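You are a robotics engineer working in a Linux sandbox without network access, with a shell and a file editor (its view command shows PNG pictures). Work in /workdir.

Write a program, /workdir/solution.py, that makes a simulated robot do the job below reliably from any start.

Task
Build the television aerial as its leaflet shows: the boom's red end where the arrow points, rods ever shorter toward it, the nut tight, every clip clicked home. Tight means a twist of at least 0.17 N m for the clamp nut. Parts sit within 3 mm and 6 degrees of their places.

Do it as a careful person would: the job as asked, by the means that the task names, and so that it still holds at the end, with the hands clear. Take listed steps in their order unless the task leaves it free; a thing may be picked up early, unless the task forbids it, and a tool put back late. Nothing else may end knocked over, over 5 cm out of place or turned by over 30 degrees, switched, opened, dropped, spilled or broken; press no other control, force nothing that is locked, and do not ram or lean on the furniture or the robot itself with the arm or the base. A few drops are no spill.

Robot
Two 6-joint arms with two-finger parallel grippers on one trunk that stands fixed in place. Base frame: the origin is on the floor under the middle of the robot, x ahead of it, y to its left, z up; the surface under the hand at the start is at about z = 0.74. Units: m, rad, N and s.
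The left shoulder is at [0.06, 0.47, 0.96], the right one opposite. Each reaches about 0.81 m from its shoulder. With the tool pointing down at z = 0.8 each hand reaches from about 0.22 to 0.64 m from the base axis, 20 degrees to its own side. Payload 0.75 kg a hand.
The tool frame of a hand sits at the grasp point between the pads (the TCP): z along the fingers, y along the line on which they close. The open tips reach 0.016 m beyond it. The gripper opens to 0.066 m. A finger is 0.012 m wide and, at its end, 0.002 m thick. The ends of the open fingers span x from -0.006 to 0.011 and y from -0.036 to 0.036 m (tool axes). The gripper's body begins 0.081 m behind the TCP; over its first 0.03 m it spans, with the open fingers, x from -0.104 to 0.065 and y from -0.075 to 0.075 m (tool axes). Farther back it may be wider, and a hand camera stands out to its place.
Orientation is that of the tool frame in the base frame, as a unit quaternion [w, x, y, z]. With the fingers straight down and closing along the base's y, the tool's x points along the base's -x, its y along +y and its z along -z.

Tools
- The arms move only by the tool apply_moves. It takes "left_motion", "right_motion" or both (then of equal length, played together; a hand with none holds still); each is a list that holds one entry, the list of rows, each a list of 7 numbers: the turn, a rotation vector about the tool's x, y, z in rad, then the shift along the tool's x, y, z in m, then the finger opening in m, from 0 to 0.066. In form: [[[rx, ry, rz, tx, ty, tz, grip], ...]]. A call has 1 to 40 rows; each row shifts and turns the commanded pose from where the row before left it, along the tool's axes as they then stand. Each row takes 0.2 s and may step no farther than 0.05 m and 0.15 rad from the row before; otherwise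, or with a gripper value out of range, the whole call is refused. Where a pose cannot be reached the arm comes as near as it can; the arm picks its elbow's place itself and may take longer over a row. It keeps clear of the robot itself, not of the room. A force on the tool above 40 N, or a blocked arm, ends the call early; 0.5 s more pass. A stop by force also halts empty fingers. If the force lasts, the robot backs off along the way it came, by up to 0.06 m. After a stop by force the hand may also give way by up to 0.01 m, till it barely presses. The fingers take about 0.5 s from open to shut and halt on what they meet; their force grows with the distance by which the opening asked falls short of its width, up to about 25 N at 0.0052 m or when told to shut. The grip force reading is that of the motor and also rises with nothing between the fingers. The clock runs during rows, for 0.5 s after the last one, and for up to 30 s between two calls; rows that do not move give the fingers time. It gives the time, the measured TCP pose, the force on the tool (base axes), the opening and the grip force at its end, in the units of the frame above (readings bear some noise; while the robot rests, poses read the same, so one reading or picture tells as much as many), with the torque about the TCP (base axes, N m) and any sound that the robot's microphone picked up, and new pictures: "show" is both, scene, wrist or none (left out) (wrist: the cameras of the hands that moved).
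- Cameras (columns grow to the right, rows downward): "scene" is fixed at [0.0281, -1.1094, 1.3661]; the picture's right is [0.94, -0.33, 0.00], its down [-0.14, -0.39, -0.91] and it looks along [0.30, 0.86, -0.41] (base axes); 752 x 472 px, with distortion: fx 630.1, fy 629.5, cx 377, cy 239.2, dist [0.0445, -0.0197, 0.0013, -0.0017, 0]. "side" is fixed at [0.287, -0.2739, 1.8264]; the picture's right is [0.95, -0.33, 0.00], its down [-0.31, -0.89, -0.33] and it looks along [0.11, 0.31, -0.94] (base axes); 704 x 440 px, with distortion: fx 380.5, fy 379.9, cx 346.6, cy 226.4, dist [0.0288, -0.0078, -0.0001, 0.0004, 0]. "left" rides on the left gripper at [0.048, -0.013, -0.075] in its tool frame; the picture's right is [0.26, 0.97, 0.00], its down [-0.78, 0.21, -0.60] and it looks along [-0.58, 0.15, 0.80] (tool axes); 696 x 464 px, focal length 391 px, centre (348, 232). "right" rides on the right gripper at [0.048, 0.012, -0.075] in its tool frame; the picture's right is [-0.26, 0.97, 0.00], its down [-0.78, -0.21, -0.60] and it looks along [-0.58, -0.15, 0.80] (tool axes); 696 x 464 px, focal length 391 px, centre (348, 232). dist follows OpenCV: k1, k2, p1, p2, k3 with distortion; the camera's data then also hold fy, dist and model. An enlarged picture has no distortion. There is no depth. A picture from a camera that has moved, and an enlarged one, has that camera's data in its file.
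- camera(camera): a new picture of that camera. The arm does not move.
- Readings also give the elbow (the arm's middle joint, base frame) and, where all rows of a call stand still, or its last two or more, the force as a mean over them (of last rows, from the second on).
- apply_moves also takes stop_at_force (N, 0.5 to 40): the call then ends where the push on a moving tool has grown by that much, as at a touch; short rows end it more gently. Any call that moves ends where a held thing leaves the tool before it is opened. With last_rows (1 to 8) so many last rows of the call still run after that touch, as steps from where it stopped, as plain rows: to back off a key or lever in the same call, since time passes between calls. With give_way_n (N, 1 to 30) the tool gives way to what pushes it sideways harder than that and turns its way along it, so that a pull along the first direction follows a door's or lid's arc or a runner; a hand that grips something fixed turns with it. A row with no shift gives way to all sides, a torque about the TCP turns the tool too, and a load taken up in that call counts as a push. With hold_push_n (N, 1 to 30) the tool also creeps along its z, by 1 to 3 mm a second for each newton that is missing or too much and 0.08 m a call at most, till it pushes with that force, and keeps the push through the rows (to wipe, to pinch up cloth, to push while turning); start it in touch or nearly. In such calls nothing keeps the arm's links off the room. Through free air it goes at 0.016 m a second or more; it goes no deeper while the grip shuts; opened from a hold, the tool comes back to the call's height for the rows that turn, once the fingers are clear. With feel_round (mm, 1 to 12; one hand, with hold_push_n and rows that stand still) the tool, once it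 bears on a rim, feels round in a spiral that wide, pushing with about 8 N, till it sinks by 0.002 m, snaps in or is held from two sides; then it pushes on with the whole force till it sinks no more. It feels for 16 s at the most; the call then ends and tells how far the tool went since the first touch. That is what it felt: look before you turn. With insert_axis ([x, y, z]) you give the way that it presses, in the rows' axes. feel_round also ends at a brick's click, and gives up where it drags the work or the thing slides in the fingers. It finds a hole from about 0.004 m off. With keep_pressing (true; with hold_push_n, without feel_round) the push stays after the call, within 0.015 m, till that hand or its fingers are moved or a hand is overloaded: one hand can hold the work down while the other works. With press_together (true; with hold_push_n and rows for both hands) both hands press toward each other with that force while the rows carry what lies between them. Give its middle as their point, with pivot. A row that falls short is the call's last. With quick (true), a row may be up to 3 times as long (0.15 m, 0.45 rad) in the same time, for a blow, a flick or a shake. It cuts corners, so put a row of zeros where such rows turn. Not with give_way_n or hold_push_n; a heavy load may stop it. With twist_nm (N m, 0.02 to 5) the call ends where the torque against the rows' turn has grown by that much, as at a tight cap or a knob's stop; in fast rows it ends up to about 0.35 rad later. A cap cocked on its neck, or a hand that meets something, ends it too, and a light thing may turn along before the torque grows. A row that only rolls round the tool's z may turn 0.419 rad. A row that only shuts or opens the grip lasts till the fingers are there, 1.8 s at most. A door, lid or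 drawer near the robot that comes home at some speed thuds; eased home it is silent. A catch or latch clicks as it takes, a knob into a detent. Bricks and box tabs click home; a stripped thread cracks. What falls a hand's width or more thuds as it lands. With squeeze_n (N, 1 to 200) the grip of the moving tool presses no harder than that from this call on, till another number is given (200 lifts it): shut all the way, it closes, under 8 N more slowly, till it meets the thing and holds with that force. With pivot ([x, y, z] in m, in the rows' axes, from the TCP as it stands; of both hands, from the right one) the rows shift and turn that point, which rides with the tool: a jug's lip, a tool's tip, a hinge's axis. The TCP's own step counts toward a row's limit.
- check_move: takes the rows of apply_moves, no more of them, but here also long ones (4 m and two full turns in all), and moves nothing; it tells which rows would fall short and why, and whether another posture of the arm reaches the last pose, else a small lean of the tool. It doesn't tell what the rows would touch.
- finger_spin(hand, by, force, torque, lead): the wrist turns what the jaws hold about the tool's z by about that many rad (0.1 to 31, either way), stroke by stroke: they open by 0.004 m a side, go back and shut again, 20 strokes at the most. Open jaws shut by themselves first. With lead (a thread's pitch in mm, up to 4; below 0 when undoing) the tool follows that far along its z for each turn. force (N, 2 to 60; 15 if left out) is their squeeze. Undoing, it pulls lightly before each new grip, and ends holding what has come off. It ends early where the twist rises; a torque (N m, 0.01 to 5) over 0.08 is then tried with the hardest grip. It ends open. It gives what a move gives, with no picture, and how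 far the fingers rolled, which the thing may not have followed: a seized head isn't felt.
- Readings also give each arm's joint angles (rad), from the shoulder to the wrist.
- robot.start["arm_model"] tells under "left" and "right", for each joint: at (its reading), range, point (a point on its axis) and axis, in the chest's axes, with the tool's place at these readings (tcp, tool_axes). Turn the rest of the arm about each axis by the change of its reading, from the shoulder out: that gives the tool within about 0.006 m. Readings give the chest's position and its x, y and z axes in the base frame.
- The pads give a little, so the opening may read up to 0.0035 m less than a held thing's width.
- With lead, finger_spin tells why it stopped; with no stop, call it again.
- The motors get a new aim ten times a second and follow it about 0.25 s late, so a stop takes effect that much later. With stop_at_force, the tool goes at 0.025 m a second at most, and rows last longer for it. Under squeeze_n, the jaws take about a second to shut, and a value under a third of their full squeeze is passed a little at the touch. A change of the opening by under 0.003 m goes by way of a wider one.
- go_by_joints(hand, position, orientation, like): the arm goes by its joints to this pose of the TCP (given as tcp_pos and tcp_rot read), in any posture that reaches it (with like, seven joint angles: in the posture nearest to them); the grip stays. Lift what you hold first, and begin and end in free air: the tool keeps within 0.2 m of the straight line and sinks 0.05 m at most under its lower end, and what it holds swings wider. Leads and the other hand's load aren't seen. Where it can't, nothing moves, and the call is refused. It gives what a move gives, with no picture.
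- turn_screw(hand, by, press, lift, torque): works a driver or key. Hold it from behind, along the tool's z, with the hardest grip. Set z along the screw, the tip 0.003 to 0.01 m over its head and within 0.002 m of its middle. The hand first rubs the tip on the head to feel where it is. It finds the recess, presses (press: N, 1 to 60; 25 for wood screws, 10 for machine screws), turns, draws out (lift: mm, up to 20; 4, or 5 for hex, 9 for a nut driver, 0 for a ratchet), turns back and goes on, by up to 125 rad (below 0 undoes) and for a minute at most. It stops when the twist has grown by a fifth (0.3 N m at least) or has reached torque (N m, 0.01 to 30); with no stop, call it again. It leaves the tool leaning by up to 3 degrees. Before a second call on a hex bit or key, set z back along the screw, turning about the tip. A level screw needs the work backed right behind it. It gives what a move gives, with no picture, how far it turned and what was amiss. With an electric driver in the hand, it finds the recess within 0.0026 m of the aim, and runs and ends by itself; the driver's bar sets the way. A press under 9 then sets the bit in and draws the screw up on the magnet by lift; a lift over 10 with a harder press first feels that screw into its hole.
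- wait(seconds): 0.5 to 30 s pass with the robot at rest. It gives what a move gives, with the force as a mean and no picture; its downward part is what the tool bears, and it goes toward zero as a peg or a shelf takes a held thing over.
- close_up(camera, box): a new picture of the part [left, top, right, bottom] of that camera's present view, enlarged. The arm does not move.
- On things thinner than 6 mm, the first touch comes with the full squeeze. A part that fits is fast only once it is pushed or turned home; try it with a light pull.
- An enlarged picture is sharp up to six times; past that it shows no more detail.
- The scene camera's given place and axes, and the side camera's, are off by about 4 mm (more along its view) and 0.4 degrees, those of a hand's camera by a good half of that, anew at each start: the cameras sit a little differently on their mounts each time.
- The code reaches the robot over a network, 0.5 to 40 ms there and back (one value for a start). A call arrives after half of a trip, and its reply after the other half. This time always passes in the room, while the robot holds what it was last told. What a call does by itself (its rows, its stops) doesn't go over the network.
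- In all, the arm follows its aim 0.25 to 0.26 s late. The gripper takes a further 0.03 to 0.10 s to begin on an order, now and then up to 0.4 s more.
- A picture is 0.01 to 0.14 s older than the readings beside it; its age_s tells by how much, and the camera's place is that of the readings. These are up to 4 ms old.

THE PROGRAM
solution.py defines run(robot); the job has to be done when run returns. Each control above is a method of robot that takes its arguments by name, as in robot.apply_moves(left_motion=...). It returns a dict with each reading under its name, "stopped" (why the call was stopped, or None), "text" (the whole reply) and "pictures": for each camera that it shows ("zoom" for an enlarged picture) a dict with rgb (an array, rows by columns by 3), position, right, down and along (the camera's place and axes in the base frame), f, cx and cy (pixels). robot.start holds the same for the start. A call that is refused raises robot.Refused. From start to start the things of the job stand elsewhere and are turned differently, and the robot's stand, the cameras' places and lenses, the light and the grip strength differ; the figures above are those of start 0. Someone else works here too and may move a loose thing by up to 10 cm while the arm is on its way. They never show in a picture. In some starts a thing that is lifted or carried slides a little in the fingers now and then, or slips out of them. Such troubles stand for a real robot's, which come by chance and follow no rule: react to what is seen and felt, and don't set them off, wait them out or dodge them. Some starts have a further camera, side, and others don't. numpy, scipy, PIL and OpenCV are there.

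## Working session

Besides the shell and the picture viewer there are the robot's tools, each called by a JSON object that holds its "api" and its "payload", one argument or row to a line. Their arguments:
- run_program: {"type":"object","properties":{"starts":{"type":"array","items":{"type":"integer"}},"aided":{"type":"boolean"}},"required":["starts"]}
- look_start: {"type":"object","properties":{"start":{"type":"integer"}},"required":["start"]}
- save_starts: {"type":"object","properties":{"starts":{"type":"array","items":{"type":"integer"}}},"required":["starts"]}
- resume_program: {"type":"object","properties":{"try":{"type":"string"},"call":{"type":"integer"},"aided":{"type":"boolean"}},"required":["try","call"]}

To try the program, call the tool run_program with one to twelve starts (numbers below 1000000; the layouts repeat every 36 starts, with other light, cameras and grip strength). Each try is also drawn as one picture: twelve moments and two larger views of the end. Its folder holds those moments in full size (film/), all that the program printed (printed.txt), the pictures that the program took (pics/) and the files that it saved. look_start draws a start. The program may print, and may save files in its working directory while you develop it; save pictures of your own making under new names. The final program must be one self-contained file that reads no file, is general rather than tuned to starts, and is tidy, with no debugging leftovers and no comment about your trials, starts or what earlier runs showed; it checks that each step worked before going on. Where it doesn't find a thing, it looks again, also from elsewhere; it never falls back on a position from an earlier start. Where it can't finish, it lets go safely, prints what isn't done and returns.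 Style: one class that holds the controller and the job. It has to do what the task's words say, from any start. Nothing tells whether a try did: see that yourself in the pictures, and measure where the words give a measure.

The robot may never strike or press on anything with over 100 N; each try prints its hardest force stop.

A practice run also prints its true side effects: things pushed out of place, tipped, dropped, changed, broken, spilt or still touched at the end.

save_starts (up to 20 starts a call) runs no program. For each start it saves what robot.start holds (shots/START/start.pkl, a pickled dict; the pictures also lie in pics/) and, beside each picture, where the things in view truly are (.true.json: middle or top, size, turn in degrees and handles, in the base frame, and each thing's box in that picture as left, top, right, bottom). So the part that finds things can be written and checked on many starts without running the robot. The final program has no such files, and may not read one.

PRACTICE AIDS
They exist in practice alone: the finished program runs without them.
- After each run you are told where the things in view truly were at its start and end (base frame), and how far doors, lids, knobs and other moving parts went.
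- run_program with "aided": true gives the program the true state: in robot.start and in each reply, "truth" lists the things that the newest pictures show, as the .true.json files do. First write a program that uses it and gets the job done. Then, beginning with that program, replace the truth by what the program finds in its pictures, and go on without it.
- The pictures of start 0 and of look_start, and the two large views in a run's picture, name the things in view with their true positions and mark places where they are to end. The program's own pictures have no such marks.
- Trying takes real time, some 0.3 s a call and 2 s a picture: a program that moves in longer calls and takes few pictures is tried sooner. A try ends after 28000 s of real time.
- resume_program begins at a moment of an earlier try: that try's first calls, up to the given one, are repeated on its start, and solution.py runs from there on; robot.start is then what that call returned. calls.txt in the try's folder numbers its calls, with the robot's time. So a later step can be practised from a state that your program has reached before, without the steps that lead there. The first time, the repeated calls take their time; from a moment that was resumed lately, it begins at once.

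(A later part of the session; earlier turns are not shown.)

```bash
cd /workdir && cat src/40_motion.py src/50_survey.py
```

```text
    # ------------------------------------------------------------ kinematics

    def read(self, reply):
        """Takes in the readings of a reply."""
        self.reply = reply
        self.heard += " ".join(line for line in reply["text"].split("\n") if line.startswith("heard"))
        for hand, arm in self.arms.items():
            joints = np.delete(reply[hand + "_joint angles"], 2) * JOINT_SIGNS[hand]
            miss = reply[hand + "_tcp_pos"] - arm.shoulder - chain(joints)[0][:3, 3]
            moves = jacobian(joints)[:3]
            arm.joints = joints + moves.T @ np.linalg.solve(moves @ moves.T + 0.2 * np.eye(3), miss)
            arm.width = reply[hand + "_width"]
            arm.tool = self.tool_pose(arm, arm.joints)
            if arm.held:
                self.put(arm.held, arm.tool @ arm.hold)

    @staticmethod
    def joint_error(joints, calibration):
        return calibration[:6] + np.r_[0, calibration[12:], 0] * gravity_load(joints)

    def tool_pose(self, arm, joints, calibration=None):
        """Where the tool truly is at these joint readings."""
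        calibration = arm.calibration if calibration is None else calibration
        return shifted(chain(joints + self.joint_error(joints, calibration))[0], arm.shoulder)

    @staticmethod
    def camera_mount(arm, calibration=None):
        return nudged(np.eye(4), (arm.calibration if calibration is None else calibration)[6:12]) @ arm.mount

    @staticmethod
    def within_reach(arm, tool):
        """The pose, drawn level toward the shoulder as far as the arm needs."""
        wrist = tool[:3, 3] - tool[:3, 2] * WRIST - arm.shoulder
        excess = max(np.hypot(*wrist[:2]) - np.sqrt(REACH ** 2 - wrist[2] ** 2), 0)
        return shifted(tool, -excess * unit(wrist * [1, 1, 0]))

    def joints_for(self, arm, tool):
        """The joint readings at which the tool truly has this pose, or comes nearest to it."""
        joints = solve_joints(self.within_reach(arm, tool)[:3, 3] - arm.shoulder, tool[:3, :3])
        joints -= self.joint_error(joints - arm.calibration[:6], arm.calibration)
        return np.clip(wrap(joints), JOINT_LOW, JOINT_HIGH)

    # ---------------------------------------------------------------- motion

    def trace(self, arm, goals, pace=0.042):
        """Joint angles, one set a row, along straight lines through the goal poses."""
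        path = [arm.joints]
        for goal in goals:
            first, last = path[-1], self.joints_for(arm, goal)
            origin, end = self.tool_pose(arm, first), self.tool_pose(arm, last)
            shift = end[:3, 3] - origin[:3, 3]
            between = [chain(first + share * (last - first))[0] for share in np.linspace(0, 1, 5)]
            angle = sum(np.linalg.norm(difference(a, b)[3:]) for a, b in zip(between, between[1:]))
            count = int(np.ceil(max(np.linalg.norm(shift) / pace, angle / min(0.135, 5 * pace), 1)))
            shares = list(np.arange(1, count + 1) / count)
            if goal is goals[-1] and max(np.linalg.norm(shift), angle / 5) / count > 0.012:
                shares.insert(-1, 1 - 0.2 / count)
            for share in shares:
                blend = first + share * (last - first)
                joints = self.joints_for(arm, frame(origin[:3, 3] + share * shift, self.tool_pose(arm, blend)[:3, :3]))
                joints[5] = np.clip(blend[5] + wrap(joints[5] - blend[5]), JOINT_LOW[5], JOINT_HIGH[5])
                path.append(joints)
        return path[1:]

    @staticmethod
    def rows_for(arm, path, rest):
        """Rows that lead each motor's aim by its dead band; the last goal, its lead, and each joint's last stroke.

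        To rest, the aims end in the middle of the dead band, where the joints do not creep."""
        joints, slack = arm.joints, arm.slack
        pose, strokes, aims, rows = chain(joints + slack)[0], np.zeros(6), [], []
        for goal in path:
            change = np.where(np.abs(goal - joints) > 0.0004, goal - joints, 0)
            strokes = np.where(change * strokes < 0, 0, strokes) + change
            slack = np.where(change == 0, slack, np.where(change < 0, *dead_band(goal)))
            if not aims and np.abs(slack - arm.slack).max() > 0.008:
                aims.append(joints + slack)
            joints = joints + change
            aims.append(joints + slack)
        if rest:
            slack = dead_band(joints).mean(0)
            aims += [aims[-1], aims[-1], joints + slack]
        for aim in aims:
            step = inverse(pose) @ chain(aim)[0]
            rotation, shift = turn_vector(step), step[:3, 3]
            count = int(max(np.linalg.norm(shift) / 0.0495, np.linalg.norm(rotation) / 0.149)) + 1
            for index in range(count):
                local = turn(rotation * index / count).T @ shift / count
                rows.append([*map(float, rotation / count), *map(float, local), float(arm.opening)])
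            pose = pose @ step
        return rows, joints, slack, strokes

    def follow(self, paths, touching=False, rest=False, show="none", **options):
        """Plays a joint path for each hand given; says whether that ran to its end."""
        plans = {hand: self.rows_for(self.arms[hand], path, rest) for hand, path in paths.items()}
        length = max(len(plan[0]) for plan in plans.values())
        for first in range(0, length, 40):
            motions = {}
            for hand, (rows, *_) in plans.items():
                still = [[0.0] * 6 + [float(self.arms[hand].opening)]] * (length - len(rows))
                motions[hand + "_motion"] = [(rows + still)[first:first + 40]]
            self.read(self.robot.apply_moves(**motions, show=show if first + 40 >= length else "none", **options))
            if self.reply["stopped"]:
                break
        for hand, (_, goal, lead, strokes) in plans.items():
            arm = self.arms[hand]
            band, short = dead_band(arm.joints), goal - arm.joints
            arm.slack, arm.parked = lead + short, False
            if self.reply["stopped"] or "hold_push_n" in options:
                arm.slack = band.mean(0)
            elif not touching:
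                has_moved = (strokes != 0) & (np.abs(strokes) - short * np.sign(strokes) > 0.001)
                arm.slack = np.where(has_moved, lead + np.clip(0.7 * short, -0.005, 0.005),
                                     np.clip(arm.slack, band[0] - 0.005, band[1] + 0.005))
        return not self.reply["stopped"]

    def move(self, arm, *goals, opening=None, pace=0.042, **options):
        if opening is not None:
            arm.opening = min(opening, OPEN)
        return self.follow({arm.hand: self.trace(arm, goals, pace)}, **options)

    def set_opening(self, arm, opening, rows=1, **options):
        arm.opening = min(opening, OPEN)
        return self.follow({arm.hand: [arm.joints] * rows}, touching=True, **options)

    def relax(self, arm):
        """Stops pressing on whatever the tool touches."""
        self.follow({arm.hand: [arm.joints]}, touching=True, rest=True)

    def settle(self, arm, goal, tolerance=0.0012, tries=3):
        """Goes gently to a pose close by, again where the arm's scatter leaves it too far off."""
        for _ in range(tries):
            self.move(arm, goal, pace=0.008, rest=True)
            self.say('   settle', difference(goal, arm.tool) * 1e3)  #DEV
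            if np.abs(difference(goal, arm.tool)[:3]).max() < tolerance:
                return

    # -------------------------------------------------- pictures, calibration

    def view_of(self, arm, picture):
        """A picture, with what is needed to project into it."""
        view = Record(arm=arm, joints=arm.joints, width=arm.width, rgb=picture["rgb"], f=picture["f"],
                      centre=np.array([picture["cx"], picture["cy"]]) - 0.5,
                      size=np.array(picture["rgb"].shape[1::-1]), cache={})
        self.locate(view)
        return view

    def locate(self, view):
        view.tool = self.tool_pose(view.arm, view.joints)
        view.camera = view.tool @ self.camera_mount(view.arm)
        view.blockers = self.fingers(view.tool, view.width)

    def photograph(self, arm):
        return self.view_of(arm, self.robot.camera(camera=arm.hand)["pictures"][arm.hand])

    @staticmethod
    def project(view, points):
        local = (points - view.camera[:3, 3]) @ view.camera[:3, :3]
        return local[..., :2] / np.maximum(local[..., 2:], 0.005) * view.f + view.centre

    @staticmethod
    def cast(view, pixels, height):
        """Where the rays through these pixels are at a height."""
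        pixels = (np.asarray(pixels, float) - view.centre) / view.f
        rays = np.concatenate([pixels, np.ones_like(pixels[..., :1])], -1) @ view.camera[:3, :3].T
        return view.camera[:3, 3] + rays * (height - view.camera[2, 3]) / np.minimum(rays[..., 2:], -0.05)

    def viewpoint(self, arm, target, distance, yaw, lean=0.0):
        """The tool pose that has the target in the open part of the picture."""
        axes = turn(Z * yaw) @ turn(-Y * lean) @ DOWN
        return frame(target - axes @ apply(arm.mount, [0, -0.12 * distance, distance]), axes)

    def survey(self):
        """Looks over the bench with both hands, from varied postures."""
        views = []
        for index in range(len(SURVEY)):
            paths = {}
            for arm, (x, y, distance, yaw, lean) in zip(self.arms.values(), (SURVEY[index], SURVEY[index - len(SURVEY) // 2])):
                goal = self.viewpoint(arm, np.array([x, arm.side * y, TABLE]), distance, -arm.side * yaw, lean)
                paths[arm.hand] = self.trace(arm, [goal])
            self.follow(paths, show="wrist")
            views += [self.view_of(arm, self.reply["pictures"][hand]) for hand, arm in self.arms.items()]
        return views

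    def features(self, view):
        """Features of a view, found in it as the bench would look from straight above."""
        scale, half = 0.0008, 400
        middle = self.cast(view, view.centre, TABLE)
        corners = np.float32([[-1, -1], [1, -1], [1, 1], [-1, 1]]) * 50
        on_bench = middle + np.c_[corners * [scale, -scale], np.zeros(4)]
        warp = cv2.getPerspectiveTransform(corners + half, np.float32(self.project(view, on_bench)))
        flat, free = (cv2.warpPerspective(image, warp, (2 * half, 2 * half), flags=cv2.WARP_INVERSE_MAP | 1)
                      for image in (cv2.cvtColor(view.rgb, cv2.COLOR_RGB2GRAY), self.free_mask(view)))
        points, codes = cv2.SIFT_create(1200, contrastThreshold=0.012).detectAndCompute(
            flat, cv2.erode(free, np.ones((15, 15))))
        if len(points) < 2:
            return None
        spots = np.array([point.pt for point in points]) - 0.25
        pixels = (cv2.perspectiveTransform(spots[None], warp)[0] - view.centre) / view.f
        return Record(codes=codes, rays=unit(np.c_[pixels, np.ones(len(pixels))]),
                      places=middle[:2] + (spots - half) * [scale, -scale],
                      angles=np.radians([point.angle for point in points]),
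                      sizes=np.array([point.size for point in points]))

    def match_features(self, views):
        """Pairs of views that show the same feature, with its ray in each."""
        found, pairs = [self.features(view) for view in views], []
        for i, a in enumerate(found):
            for j, b in enumerate(found[:i]):
                if a is None or b is None:
                    continue
                good = [(m.queryIdx, m.trainIdx) for m, n in cv2.BFMatcher().knnMatch(a.codes, b.codes, k=2)
                        if m.distance < 0.72 * n.distance]
                good = [(m, n) for m, n in good if np.linalg.norm(a.places[m] - b.places[n]) < 0.08
                        and abs(wrap(a.angles[m] - b.angles[n])) < 0.35 and a.sizes[m] < 12]
                if len(good) >= 5:
                    pairs += [(i, j, *a.rays[m], *b.rays[n]) for m, n in good[::len(good) // 50 + 1]]
        return np.array(pairs)

    def calibrate_hand(self, arm, views):
        """Finds the camera's colour cast, and its place on the hand from the fingers that it shows."""
        pixels = np.vstack([view.rgb[::6, ::6][self.free_mask(view)[::6, ::6] > 0] for view in views]) + 1.0
        hues = np.log(pixels / pixels.mean(1, keepdims=True))[(pixels.min(1) > 60) & (pixels.max(1) < 235)]
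        cast = np.median(hues, axis=0)
        for spread in (0.1, 0.06, 0.04, 0.03, 0.03):
            cast = np.average(hues, 0, np.exp(-0.5 * ((hues - cast) ** 2).sum(1) / spread ** 2))
        arm.cast = np.exp(cast)
        for view in views:
            self.colours(view)
        blades = shape_of(*[finger_pieces(side, arm.width / MM)[0] for side in (-1, 1)])
        in_hand = [Record(**{**vars(view), "camera": arm.mount, "blockers": []}) for view in views]
        found = self.fit(blades, np.eye(4), in_hand, weight_of(0.002, 0.003), reaches=(36, 18, 8, 3), slack=np.zeros(6))
        arm.mount = inverse(found.pose) @ arm.mount
        self.say('hand', arm.hand, arm.cast * 100, difference(found.pose, np.eye(4)) * 1e3, found.score)  #DEV

    def calibrate(self, views):
        """Finds the joint zeros and camera mounts at which the views agree with each other."""
        for arm in self.arms.values():
            self.calibrate_hand(arm, [view for view in views if view.arm is arm])
        pairs = self.match_features(views)
        if len(pairs) < 100:
            raise RuntimeError("the hand cameras show too little to calibrate the arms")
        first, second = pairs[:, 0].astype(int), pairs[:, 1].astype(int)
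        spread = np.tile(CALIBRATION_SPREAD, 2)

        def misses(values):
            each = dict(zip(HANDS, (values * spread).reshape(2, -1)))
            cameras = np.array([self.tool_pose(view.arm, view.joints, each[view.arm.hand])
                                @ self.camera_mount(view.arm, each[view.arm.hand]) for view in views])
            a = np.einsum("nij,nj->ni", cameras[first, :3, :3], pairs[:, 2:5])
            b = np.einsum("nij,nj->ni", cameras[second, :3, :3], pairs[:, 5:8])
            here, there = cameras[first, :3, 3], cameras[second, :3, 3]
            across_a, across_b = np.cross(there - here, a), np.cross(there - here, b)
            skew = (across_a * b).sum(1) / np.sqrt((across_a ** 2 + across_b ** 2).sum(1) + 1e-9)
            gap = (here + a * (TABLE + 0.01 - here[:, 2:]) / a[:, 2:]
                   - there - b * (TABLE + 0.01 - there[:, 2:]) / b[:, 2:])
            return np.r_[skew * views[0].f, gap[:, 0], gap[:, 1]]

        values = np.concatenate([arm.calibration for arm in self.arms.values()]) / spread
        for pixels, metres in ((12, 0.02), (5, 0.01), (2, 0.01), (1, 0.05), (0.6, 0.5)):
            now = misses(values)
            slopes = np.array([misses(values + 0.01 * step) - now for step in np.eye(len(values))]).T / 0.01
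            scale = np.repeat([pixels, metres, metres], len(pairs))
            change = np.zeros(len(values))
            for _ in range(8):
                weighted = slopes.T / (scale ** 2 + (now + slopes @ change) ** 2) * 0.3
                change = -np.linalg.solve(weighted @ slopes + np.eye(len(values)), weighted @ now + values)
            values = values + change
        for arm, calibration in zip(self.arms.values(), (values * spread).reshape(2, -1)):
            arm.calibration = calibration
        for view in views:
            self.locate(view)
        self.say('calibrated', len(pairs), np.median(np.abs(misses(values)[:len(pairs)])))  #DEV
```

```bash
cd /workdir && cat src/55_fit.py src/57_find.py
```

```text
    # -------------------------------------------------- fitting shapes to views

    def outline(self, shape, pose, view, spacing):
        """Points on the edges of a shape that face the camera, so many pixels apart."""
        towards = apply(inverse(pose), view.camera[:3, 3]) - (shape.start + shape.end) / 2
        first, second = (shape.first * towards).sum(1) > 0, (shape.second * towards).sum(1) > 0
        rim = first != second
        shown = np.flatnonzero(rim | (first & second & ~shape.smooth))
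        along, towards, corner = (shape.end - shape.start)[shown], towards[shown], shape.corner[shown]
        across = np.cross(along, towards) / (towards ** 2).sum(1, keepdims=True)
        lengths = np.linalg.norm(across, axis=1) * view.f
        ends = np.cumsum(lengths)
        marks = np.arange(spacing / 2, ends[-1], spacing)
        index = np.searchsorted(ends, marks)
        across = unit(across) * np.where((across * corner).sum(1, keepdims=True) < 0, -1, 1)
        bulge = np.where(rim[shown, None], across, unit(corner)) - corner
        edge, share = shown[index], (ends[index] - marks) / lengths[index]
        points = shape.start[edge] + share[:, None] * along[index] + shape.rounding[edge] * bulge[index]
        world = apply(pose, points)
        pixels = self.project(view, world)
        normals = unit((across[index] @ pose[:3, :3].T @ view.camera[:3, :3])[:, :2])
        inside = np.all((pixels > 4) & (pixels < view.size - 5), axis=1)
        return pick(Record(edge=edge, share=share, points=points, world=world, pixels=pixels, normals=normals,
                           rim=rim[edge], flat=shape.flat[edge], paint=shape.paint[edge]), inside)

    def fingers(self, tool, width):
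        """The shape and pose of both fingers."""
        return [(shape, tool @ frame(Y * side * width / 2)) for side, shape in FINGERS.items()]

    @staticmethod
    def hidden(view, points, bodies):
        """Which points these shapes, at their poses, hide from the camera."""
        eye, result = view.camera[:3, 3], np.zeros(len(points), bool)
        rays = unit(points - eye)
        for shape, pose in bodies:
            close = ~result & (np.linalg.norm(np.cross(rays, apply(pose, shape.centre) - eye), axis=1) < shape.radius)
            if close.any():
                back = inverse(pose)
                result[close] = hides(shape, apply(back, points[close]), apply(back, eye))
        return result

    def free_mask(self, view):
        """The part of a picture that the fingers leave free."""
        if "free" not in view.cache:
            mask = np.full(view.size[::-1], 255, np.uint8)
            for shape, pose in self.fingers(view.tool, view.width):
                for corners in shape.corners:
                    hull = cv2.convexHull(np.int32(self.project(view, apply(pose, corners))))
                    cv2.fillConvexPoly(mask, hull, 0)
            view.cache["free"] = mask
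        return view.cache["free"]

    def colours(self, view):
        """The picture without its colour cast, at a standard exposure."""
        if "colours" not in view.cache:
            image = view.rgb / view.arm.cast
            level = np.percentile(image[::4, ::4].mean(2)[self.free_mask(view)[::4, ::4] > 0], 70)
            view.cache["colours"] = np.float32(image * np.clip(160 / level, 0.7, 1.3))
        return view.cache["colours"]

    def find_edges(self, view, outline, reach):
        """Across each point of an outline: where the picture has edges, and how well each suits."""
        steps = np.arange(-reach - 4, reach + 5)
        along = outline.normals[:, ::-1] * [1.3, -1.3]
        grid = np.float32(outline.pixels[:, None] + outline.normals[:, None] * steps[:, None])
        strips = [cv2.remap(self.colours(view), grid + np.float32(along * side)[:, None], None,
                            cv2.INTER_LINEAR, borderMode=cv2.BORDER_REPLICATE) for side in (-1, 0, 1)]
        profile = sum(strips) / 3
        slope = np.sqrt(((profile[:, 2:] - profile[:, :-2]) ** 2).mean(2))
        skew = np.sqrt(((strips[2] - strips[0])[:, 4:-4] ** 2).mean(2))
        before, middle, after = slope[:, 2:-4], slope[:, 3:-3], slope[:, 4:-2]
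        offsets = steps[4:-4] + (after - before) / np.maximum(2 * (2 * middle - before - after), 1e-3)
        contrast = np.maximum(middle - np.minimum(slope[:, :-6], slope[:, 6:]) - 0.5 * skew, 0) ** 2
        merit = contrast / (contrast + 0.5 * profile[:, 4:-4].mean(2) + 4) * ((middle > before) & (middle >= after))
        like = likeness(profile, outline.paint[:, None])
        inner, outer = like[:, 2:-6], like[:, 6:-2]
        suits = np.where(outline.rim[:, None], inner, np.where(
            outline.flat[:, None], np.maximum(inner, outer), np.minimum(inner, outer)))
        return np.clip(offsets, -reach - 1, reach + 1), merit * suits

    def pixel_slopes(self, view, outline, origin):
        """How far each outline point moves across its edge as the pose is nudged."""
        local = (outline.world - view.camera[:3, 3]) @ view.camera[:3, :3]
        depth = -(outline.normals * local[:, :2]).sum(1) / local[:, 2]
        push = (np.c_[outline.normals, depth] * view.f / local[:, 2:]) @ view.camera[:3, :3].T
        return np.c_[push, np.cross(outline.world - origin, push)]

    def visible_outline(self, shape, pose, view, around, spacing=4):
        outline = self.outline(shape, pose, view, spacing)
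        return pick(outline, ~self.hidden(view, outline.world, [(shape, pose), *around, *view.blockers]))

    def fit(self, shape, pose, views, weight, around=(), reaches=(9, 5, 3), slack=VIEW_SLACK):
        """The pose at which a shape's edges best meet those in the views; the weight is that of the first pose.

        Each view may differ from the common pose by its slack, and show the shape a little swollen by glare."""
        prior, own, slack = pose, np.zeros((len(views), 7)), np.r_[slack, GLARE] ** 2
        for reach in reaches:
            evidence = []
            for index, view in enumerate(views):
                outline = self.visible_outline(shape, nudged(pose, own[index, :6]), view, around, max(reach * 0.6, 3))
                if len(outline.edge) > 2:
                    slopes = np.c_[self.pixel_slopes(view, outline, pose[:3, 3]), outline.rim]
                    offsets, merit = self.find_edges(view, outline, reach)
                    evidence.append((index, outline, slopes, offsets + slopes[:, :6] @ own[index, :6, None], merit))
            step, total = np.zeros(7), weight
            for share in (0.7, 0.55, 0.4, 0.3, 0.25):
                width, total, pull, each = max(share * reach, 0.8), weight, weight @ difference(prior, pose), []
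                for index, outline, slopes, offsets, merit in evidence:
                    votes = merit * np.exp(-0.5 * ((offsets - (slopes @ (step + own[index]))[:, None]) / width) ** 2)
                    weighted = slopes.T * PAINT_TRUST[outline.paint] / (votes.sum(1) + 0.15) / (0.8 + width) ** 2
                    stiffness, force = weighted * votes.sum(1) @ slopes, weighted @ (votes * offsets).sum(1)
                    soften = np.linalg.inv(np.eye(7) + stiffness * slack)
                    each.append((index, soften @ stiffness, soften @ force))
                    total, pull = total + each[-1][1][:6, :6], pull + each[-1][2][:6]
                step[:6] = np.linalg.solve(total, pull)
                for index, stiffness, force in each:
                    own[index] = slack * (force - stiffness @ step)
            pose = nudged(pose, step[:6])
        met, shown = np.zeros((2, len(views)))
        for index, outline, slopes, offsets, merit in evidence:
            best = (merit * np.exp(-0.5 * (offsets - (slopes @ (step + own[index]))[:, None]) ** 2)).max(1)
            worth = np.where(outline.rim | outline.flat, 1, 0.4) * np.sqrt(PAINT_TRUST[outline.paint])
            met[index], shown[index] = best @ worth, worth.sum()
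        return Record(pose=pose, weight=total, seen=[nudged(pose, step[:6]) for step in own], met=met, shown=shown,
                      score=met.sum() / (shown.sum() + 8))

    # ---------------------------------------------------------- finding parts

    def plan_view(self, views, height):
        """The views merged into one picture of the bench from above, sharp at this height, and one of their edges."""
        total, count = np.zeros((*BENCH.shape[:2], 4), np.float32), np.zeros(BENCH.shape[:2], np.float32)
        for view in views:
            pixels = np.float32(self.project(view, BENCH + Z * height))
            inside = cv2.erode(self.free_mask(view), np.ones((7, 7)), borderValue=0)
            weight = cv2.remap(cv2.blur(inside, (15, 15)) * (inside > 0), pixels, None, cv2.INTER_LINEAR) / 255
            weight = np.float32(weight / ((BENCH + Z * height - view.camera[:3, 3]) ** 2).sum(2) ** 2)
            layers = np.dstack([self.colours(view), cv2.blur(self.edges(view).max(0), (3, 3))])
            total += weight[..., None] * cv2.remap(layers, pixels, None, cv2.INTER_LINEAR)
            count += weight
        total /= np.maximum(count, 1e-3)[..., None]
        edges = total[..., 3] / 255
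        return Record(picture=total[..., :3].copy(), edges=edges, known=count > 1, threaded=self.threaded(edges))

    @staticmethod
    def threaded(edges):
        """How much each place looks like a plain block with a rod coming out on both sides."""
        def along(first, last, aside=0):
            kernel = np.zeros((53, 53), np.float32)
            cv2.line(kernel, *(np.int32(26.5 + axes @ [length, aside]) for length in (first, last)), 1)
            return cv2.filter2D(edges, -1, kernel / kernel.sum())

        best = np.zeros_like(edges)
        for angle in np.linspace(0, np.pi, 30, endpoint=False):
            axes = turn(Z * angle)[:2, :2]
            around = np.maximum(along(-3, 3), (along(-24, 24, 6) + along(-24, 24, -6)) / 2)
            best = np.maximum(best, np.minimum(along(8, 24), along(-8, -24)) - around)
        return best

    @staticmethod
    def spots(mark, plans, allowed):
        """Places where the paint of a landmark stands out, the most striking first."""
        size, best = mark.size / CELL, np.zeros(BENCH.shape[:2], np.float32)
        for plan in plans:
            like = likeness(plan.picture, mark.paint, True) * plan.known
            blurred = cv2.GaussianBlur(np.log(plan.picture + 20), None, size / 3)
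            xx, yy, xy = (cv2.Sobel(blurred, -1, *order) * size ** 2 / 4 for order in ((2, 0), (0, 2), (1, 1)))
            blob = np.sqrt(np.maximum((xx * yy - xy ** 2).sum(2), 0)).clip(0, 0.6)
            inner, outer = (cv2.GaussianBlur(like, None, size * share) for share in (0.3, 0.9))
            striking = np.maximum(inner - outer, 0) + inner * blob
            if mark.on_rod:
                striking = striking / 4 + inner * cv2.GaussianBlur(plan.threaded, None, 1) * 4
            best = np.maximum(best, striking)
        best *= allowed
        peaks = np.argwhere((best == cv2.dilate(best, np.ones((9, 9)))) & (best > 0.05))
        return BENCH[tuple(peaks[np.argsort(-best[tuple(peaks.T)])].T)]

    def edges(self, view):
        """For each of eight directions, how much each pixel is on an edge that faces that way."""
        if "edges" not in view.cache:
            image = cv2.GaussianBlur(self.colours(view), None, 0.7)
            across, down = (cv2.Sobel(image, -1, *order) / 4 for order in ((1, 0), (0, 1)))
            a, b, c = ((first * second).mean(2) for first, second in ((across, across), (down, down), (across, down)))
            strength = np.hypot(a - b, 2 * c)
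            merit = strength / (strength + image.mean(2) + 20)
            angle = np.arctan2(2 * c, a - b)
            view.cache["edges"] = np.uint8([255 * merit * np.maximum(np.cos(angle - step * np.pi / 4), 0) ** 2
                                            for step in range(8)])
        return view.cache["edges"]

    def edge_maps(self, view, paint):
        """For each direction, how near each pixel is to an edge of this paint."""
        if paint not in view.cache:
            like = cv2.dilate(likeness(self.colours(view), paint), np.ones((3, 3)))
            maps = [cv2.blur(cv2.dilate(np.uint8(edges * like), np.ones((3, 3))), (3, 3)) for edges in self.edges(view)]
            view.cache[paint] = np.where(self.free_mask(view), maps, BLANK).astype(np.uint8)
        return view.cache[paint]

    def scan(self, shape, poses, shifts, views):
        """How well the silhouette of a shape meets edges, at each of these poses with each of these shifts."""
        along = shape.end - shape.start
        lengths = np.linalg.norm(along, axis=1) * np.sqrt(PAINT_TRUST[shape.paint])
        edges = np.flatnonzero(lengths > 0.0012)
        middles, scores = (shape.start + shape.end)[edges] / 2, np.zeros((len(poses), len(shifts)))
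        axes, places = poses[:, :3, :3], poses[:, :3, 3]
        for view in views:
            eyes = np.einsum("nji,nj->ni", axes, view.camera[:3, 3] - places)
            first, second = (eyes @ normals[edges].T > (normals[edges] * middles).sum(1)
                             for normals in (shape.first, shape.second))
            which, edge = np.nonzero((first != second) | (first & shape.flat[edges]))
            points = np.einsum("nij,nj->ni", axes[which], middles[edge]) + places[which]
            pixels = self.project(view, points)
            run = self.project(view, points + np.einsum("nij,nj->ni", axes[which], along[edges[edge]]) * 0.1) - pixels
            weights = np.linalg.norm(run, axis=1) * 10 * np.sqrt(PAINT_TRUST[shape.paint[edges[edge]]])
            direction = np.round(np.arctan2(run[:, 0], -run[:, 1]) * 8 / np.pi).astype(int) % 8
            middle = np.median(points, axis=0)
            offsets = np.round(self.project(view, middle + shifts) - self.project(view, middle)).astype(int)
            inside = np.all((pixels + offsets.min(0) > 0) & (pixels + offsets.max(0) < view.size - 1), axis=1)
            width, height = view.size
            index = (direction * height + np.round(pixels[:, 1]).astype(int)) * width + np.round(pixels[:, 0]).astype(int)
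            for paint in np.unique(shape.paint):
                chosen = np.flatnonzero(inside & (shape.paint[edges[edge]] == paint))
                values = self.edge_maps(view, paint).ravel()[index[chosen, None] + offsets @ [1, width]]
                totals = csr_matrix((weights[chosen], (which[chosen], np.arange(len(chosen)))), (len(poses), len(chosen)))
                scores += totals @ (values - np.float32(BLANK))
        return scores / 255

    def best_views(self, views, point, count=4):
        """The views that show a point most clearly."""
        def worth(view):
            around = self.project(view, point + 0.015 * np.array([X, Y, -X, -Y, 0 * Z]))
            free = cv2.remap(self.free_mask(view), np.float32(around)[None], None, cv2.INTER_NEAREST).mean() / 255
            return free ** 2 / np.linalg.norm(point - view.camera[:3, 3]) * (free > 0.5)

        return [view for view in sorted(views, key=worth, reverse=True)[:count] if worth(view)]

    def guesses(self, part, shape, spot, scene):
        """The likeliest poses of a part with its landmark near a spot, for each way that it can lie, with scores."""
        step = min(0.005 / np.linalg.norm(shape.skin[:, :2] - part.landmark.point[:2], axis=1).max(), 0.2)
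        reach = np.arange(-part.landmark.reach, part.landmark.reach + 0.001, 0.0025)
        shifts = np.array([(x, y, z) for x in reach for y in reach for z in scene.floors])
        views, found = self.best_views(scene.views, spot + Z * (self.table + 0.015), 3), []
        for up in (Z, *part.sides, *part.slants):
            resting, poses = turn(upright(up)), []
            level = self.table - (shape.skin @ resting[2]).min()
            span = 2 * np.pi / len(part.turns) if abs(up[2]) == 1 else 2 * np.pi
            for angle in np.linspace(0, span, int(span / step) + 1, endpoint=False):
                axes = turn(Z * angle) @ resting
                poses.append(frame((spot - axes @ part.landmark.point) * [1, 1, 0] + Z * level, axes))
            scores = self.scan(shape, np.array(poses), shifts, views)
            found += self.distinct([(row.max(), shifted(pose, shifts[row.argmax()]))
                                    for pose, row in zip(poses, scores)], 2)
        return found

    @staticmethod
    def distinct(guesses, count):
        """The best few of these scored poses that differ from each other."""
        found = []
        for score, pose in sorted(guesses, key=lambda guess: -guess[0]):
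            if all(np.linalg.norm(difference(pose, other) / np.repeat([0.008, 0.3], 3)) > 1 for _, other in found):
                found.append((score, pose))
                if len(found) == count:
                    break
        return found

    @staticmethod
    def lying_weight(part, pose, shift, lean, yaw):
        """The weight of the pose of a part that lies on the bench. The boom lies flat on its long faces."""
        weight = weight_of(shift, [lean, lean, yaw])
        weight[3:, 3:] += (part.name == "boom") * np.outer(pose[:3, 0], pose[:3, 0]) / 0.005 ** 2
        return weight

    def refine(self, part, shape, pose, views):
        """Fits a guess, lying level or aslant, and says how much of the pictures that explains."""
        around, results = self.bodies(*self.family(part)), []
        views = views if shape.radius > 0.1 else self.best_views(views, apply(pose, shape.centre), 5)
        for lean, reaches in ((0.15, (8, 6, 4, 3)), (0.004, (6, 4, 3)))[:1 + (np.linalg.norm(lean_of(pose)) < 0.01)]:
            found = self.fit(shape, pose, views, self.lying_weight(part, pose, 0.004, lean, 0.15), around, reaches)
            found.merit = (1.1 if lean < 0.1 else 1) * (found.met.sum() - 0.2 * found.shown.sum())
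            results.append(found)
        return max(results, key=lambda found: found.merit)

    def scene_of(self, views, floors=FLOORS):
        """Views, the heights at which things may lie in them, and their plan views at such heights."""
        plans = [self.plan_view(views, self.table + floor + 0.009) for floor in floors]
        return Record(views=views, floors=floors, plans=plans)

    def has_its_colour(self, part, pose, views):
        """Whether the block of a rod has its own colour, rather than that of another rod."""
        point = apply(pose, part.landmark.point)
        paints = [other.landmark.paint for other in self.parts.values() if other.landmark.on_rod]
        patches = [cv2.getRectSubPix(self.colours(view), (5, 5), self.project(view, point).tolist())
                   for view in self.best_views(views, point)]
        votes = likeness(np.reshape(patches, (-1, 1, 3)), paints).sum(0)
        return paints[votes.argmax()] == part.landmark.paint

    def find(self, part, scene, allowed, seeds=(), effort=1):
        """Looks for a part in the allowed cells and at the seeds, notes its pose and says whether it is there."""
        shape, allowed = self.whole_shape(part), np.uint8(allowed)
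        for other in self.parts.values():
            if other.pose is not None and other.name not in [member.name for member in self.family(part)]:
                allowed[cells_of(apply(other.pose, other.shape.skin))] = 0
        spots = self.spots(part.landmark, scene.plans, cv2.erode(allowed, np.ones((3, 3))))
        guesses = [guess for spot in (*seeds, *spots[:part.landmark.tries * effort])
                   for guess in self.guesses(part, shape, spot * [1, 1, 0], scene)
                   if not part.landmark.on_rod or self.has_its_colour(part, guess[1], scene.views)]
        guesses = self.distinct(guesses, 8 + 4 * effort)
        results = [self.refine(part, shape, pose, scene.views) for score, pose in guesses if score > 0.4 * guesses[0][0]]
        self.found = (spots, guesses, results)  #DEV
        best = max((found for found in results if found.score > part.landmark.score),
                   key=lambda found: found.merit, default=None)
        if best:
            self.note('find', part, best, np.zeros(1))  #DEV
            self.put(part, best.pose)
        return best is not None

    def find_fixture(self, fixture, scene):
        """Finds a board by its paint and its outline."""
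        plan, shape, guesses = scene.plans[0], fixture.shape, []
        logs = np.log(plan.picture + 8) - PAINT_TABLE[shape.paint[0], :3]
        like = np.exp(-(logs.mean(2) / 0.35) ** 2 - (logs.std(2) / 0.05) ** 2) * plan.known
        for angle in np.radians(np.arange(-20, 20.5)):
            inside, outline = np.zeros((2, 201, 201), np.float32)
            corners = shape.high * [(1, 1, 0), (-1, 1, 0), (-1, -1, 0), (1, -1, 0)] @ turn(Z * angle).T
            corners = np.int32(corners[:, 1::-1] / CELL + 100.5)
            cv2.fillConvexPoly(inside, corners, 1)
            cv2.polylines(outline, [corners], True, 1, 2)
            response = (cv2.filter2D(like, -1, inside) * cv2.filter2D(plan.edges.clip(0, 0.3), -1, outline)
                        * (BENCH[..., 0] < 0.6))
            place = BENCH[np.unravel_index(response.argmax(), response.shape)]
            guesses.append((response.max(), frame(place + Z * self.table, turn(Z * angle))))
        found = self.fit(shape, max(guesses, key=lambda guess: guess[0])[1], scene.views,
                         weight_of([0.006, 0.006, 0.002], [0.004, 0.004, 0.03]), self.bodies(fixture), (12, 8, 5, 3))
        self.note('fixture', fixture, found, np.zeros(1))  #DEV
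        self.found = found  #DEV
        if found.score > 0.35:
            fixture.pose = found.pose
```

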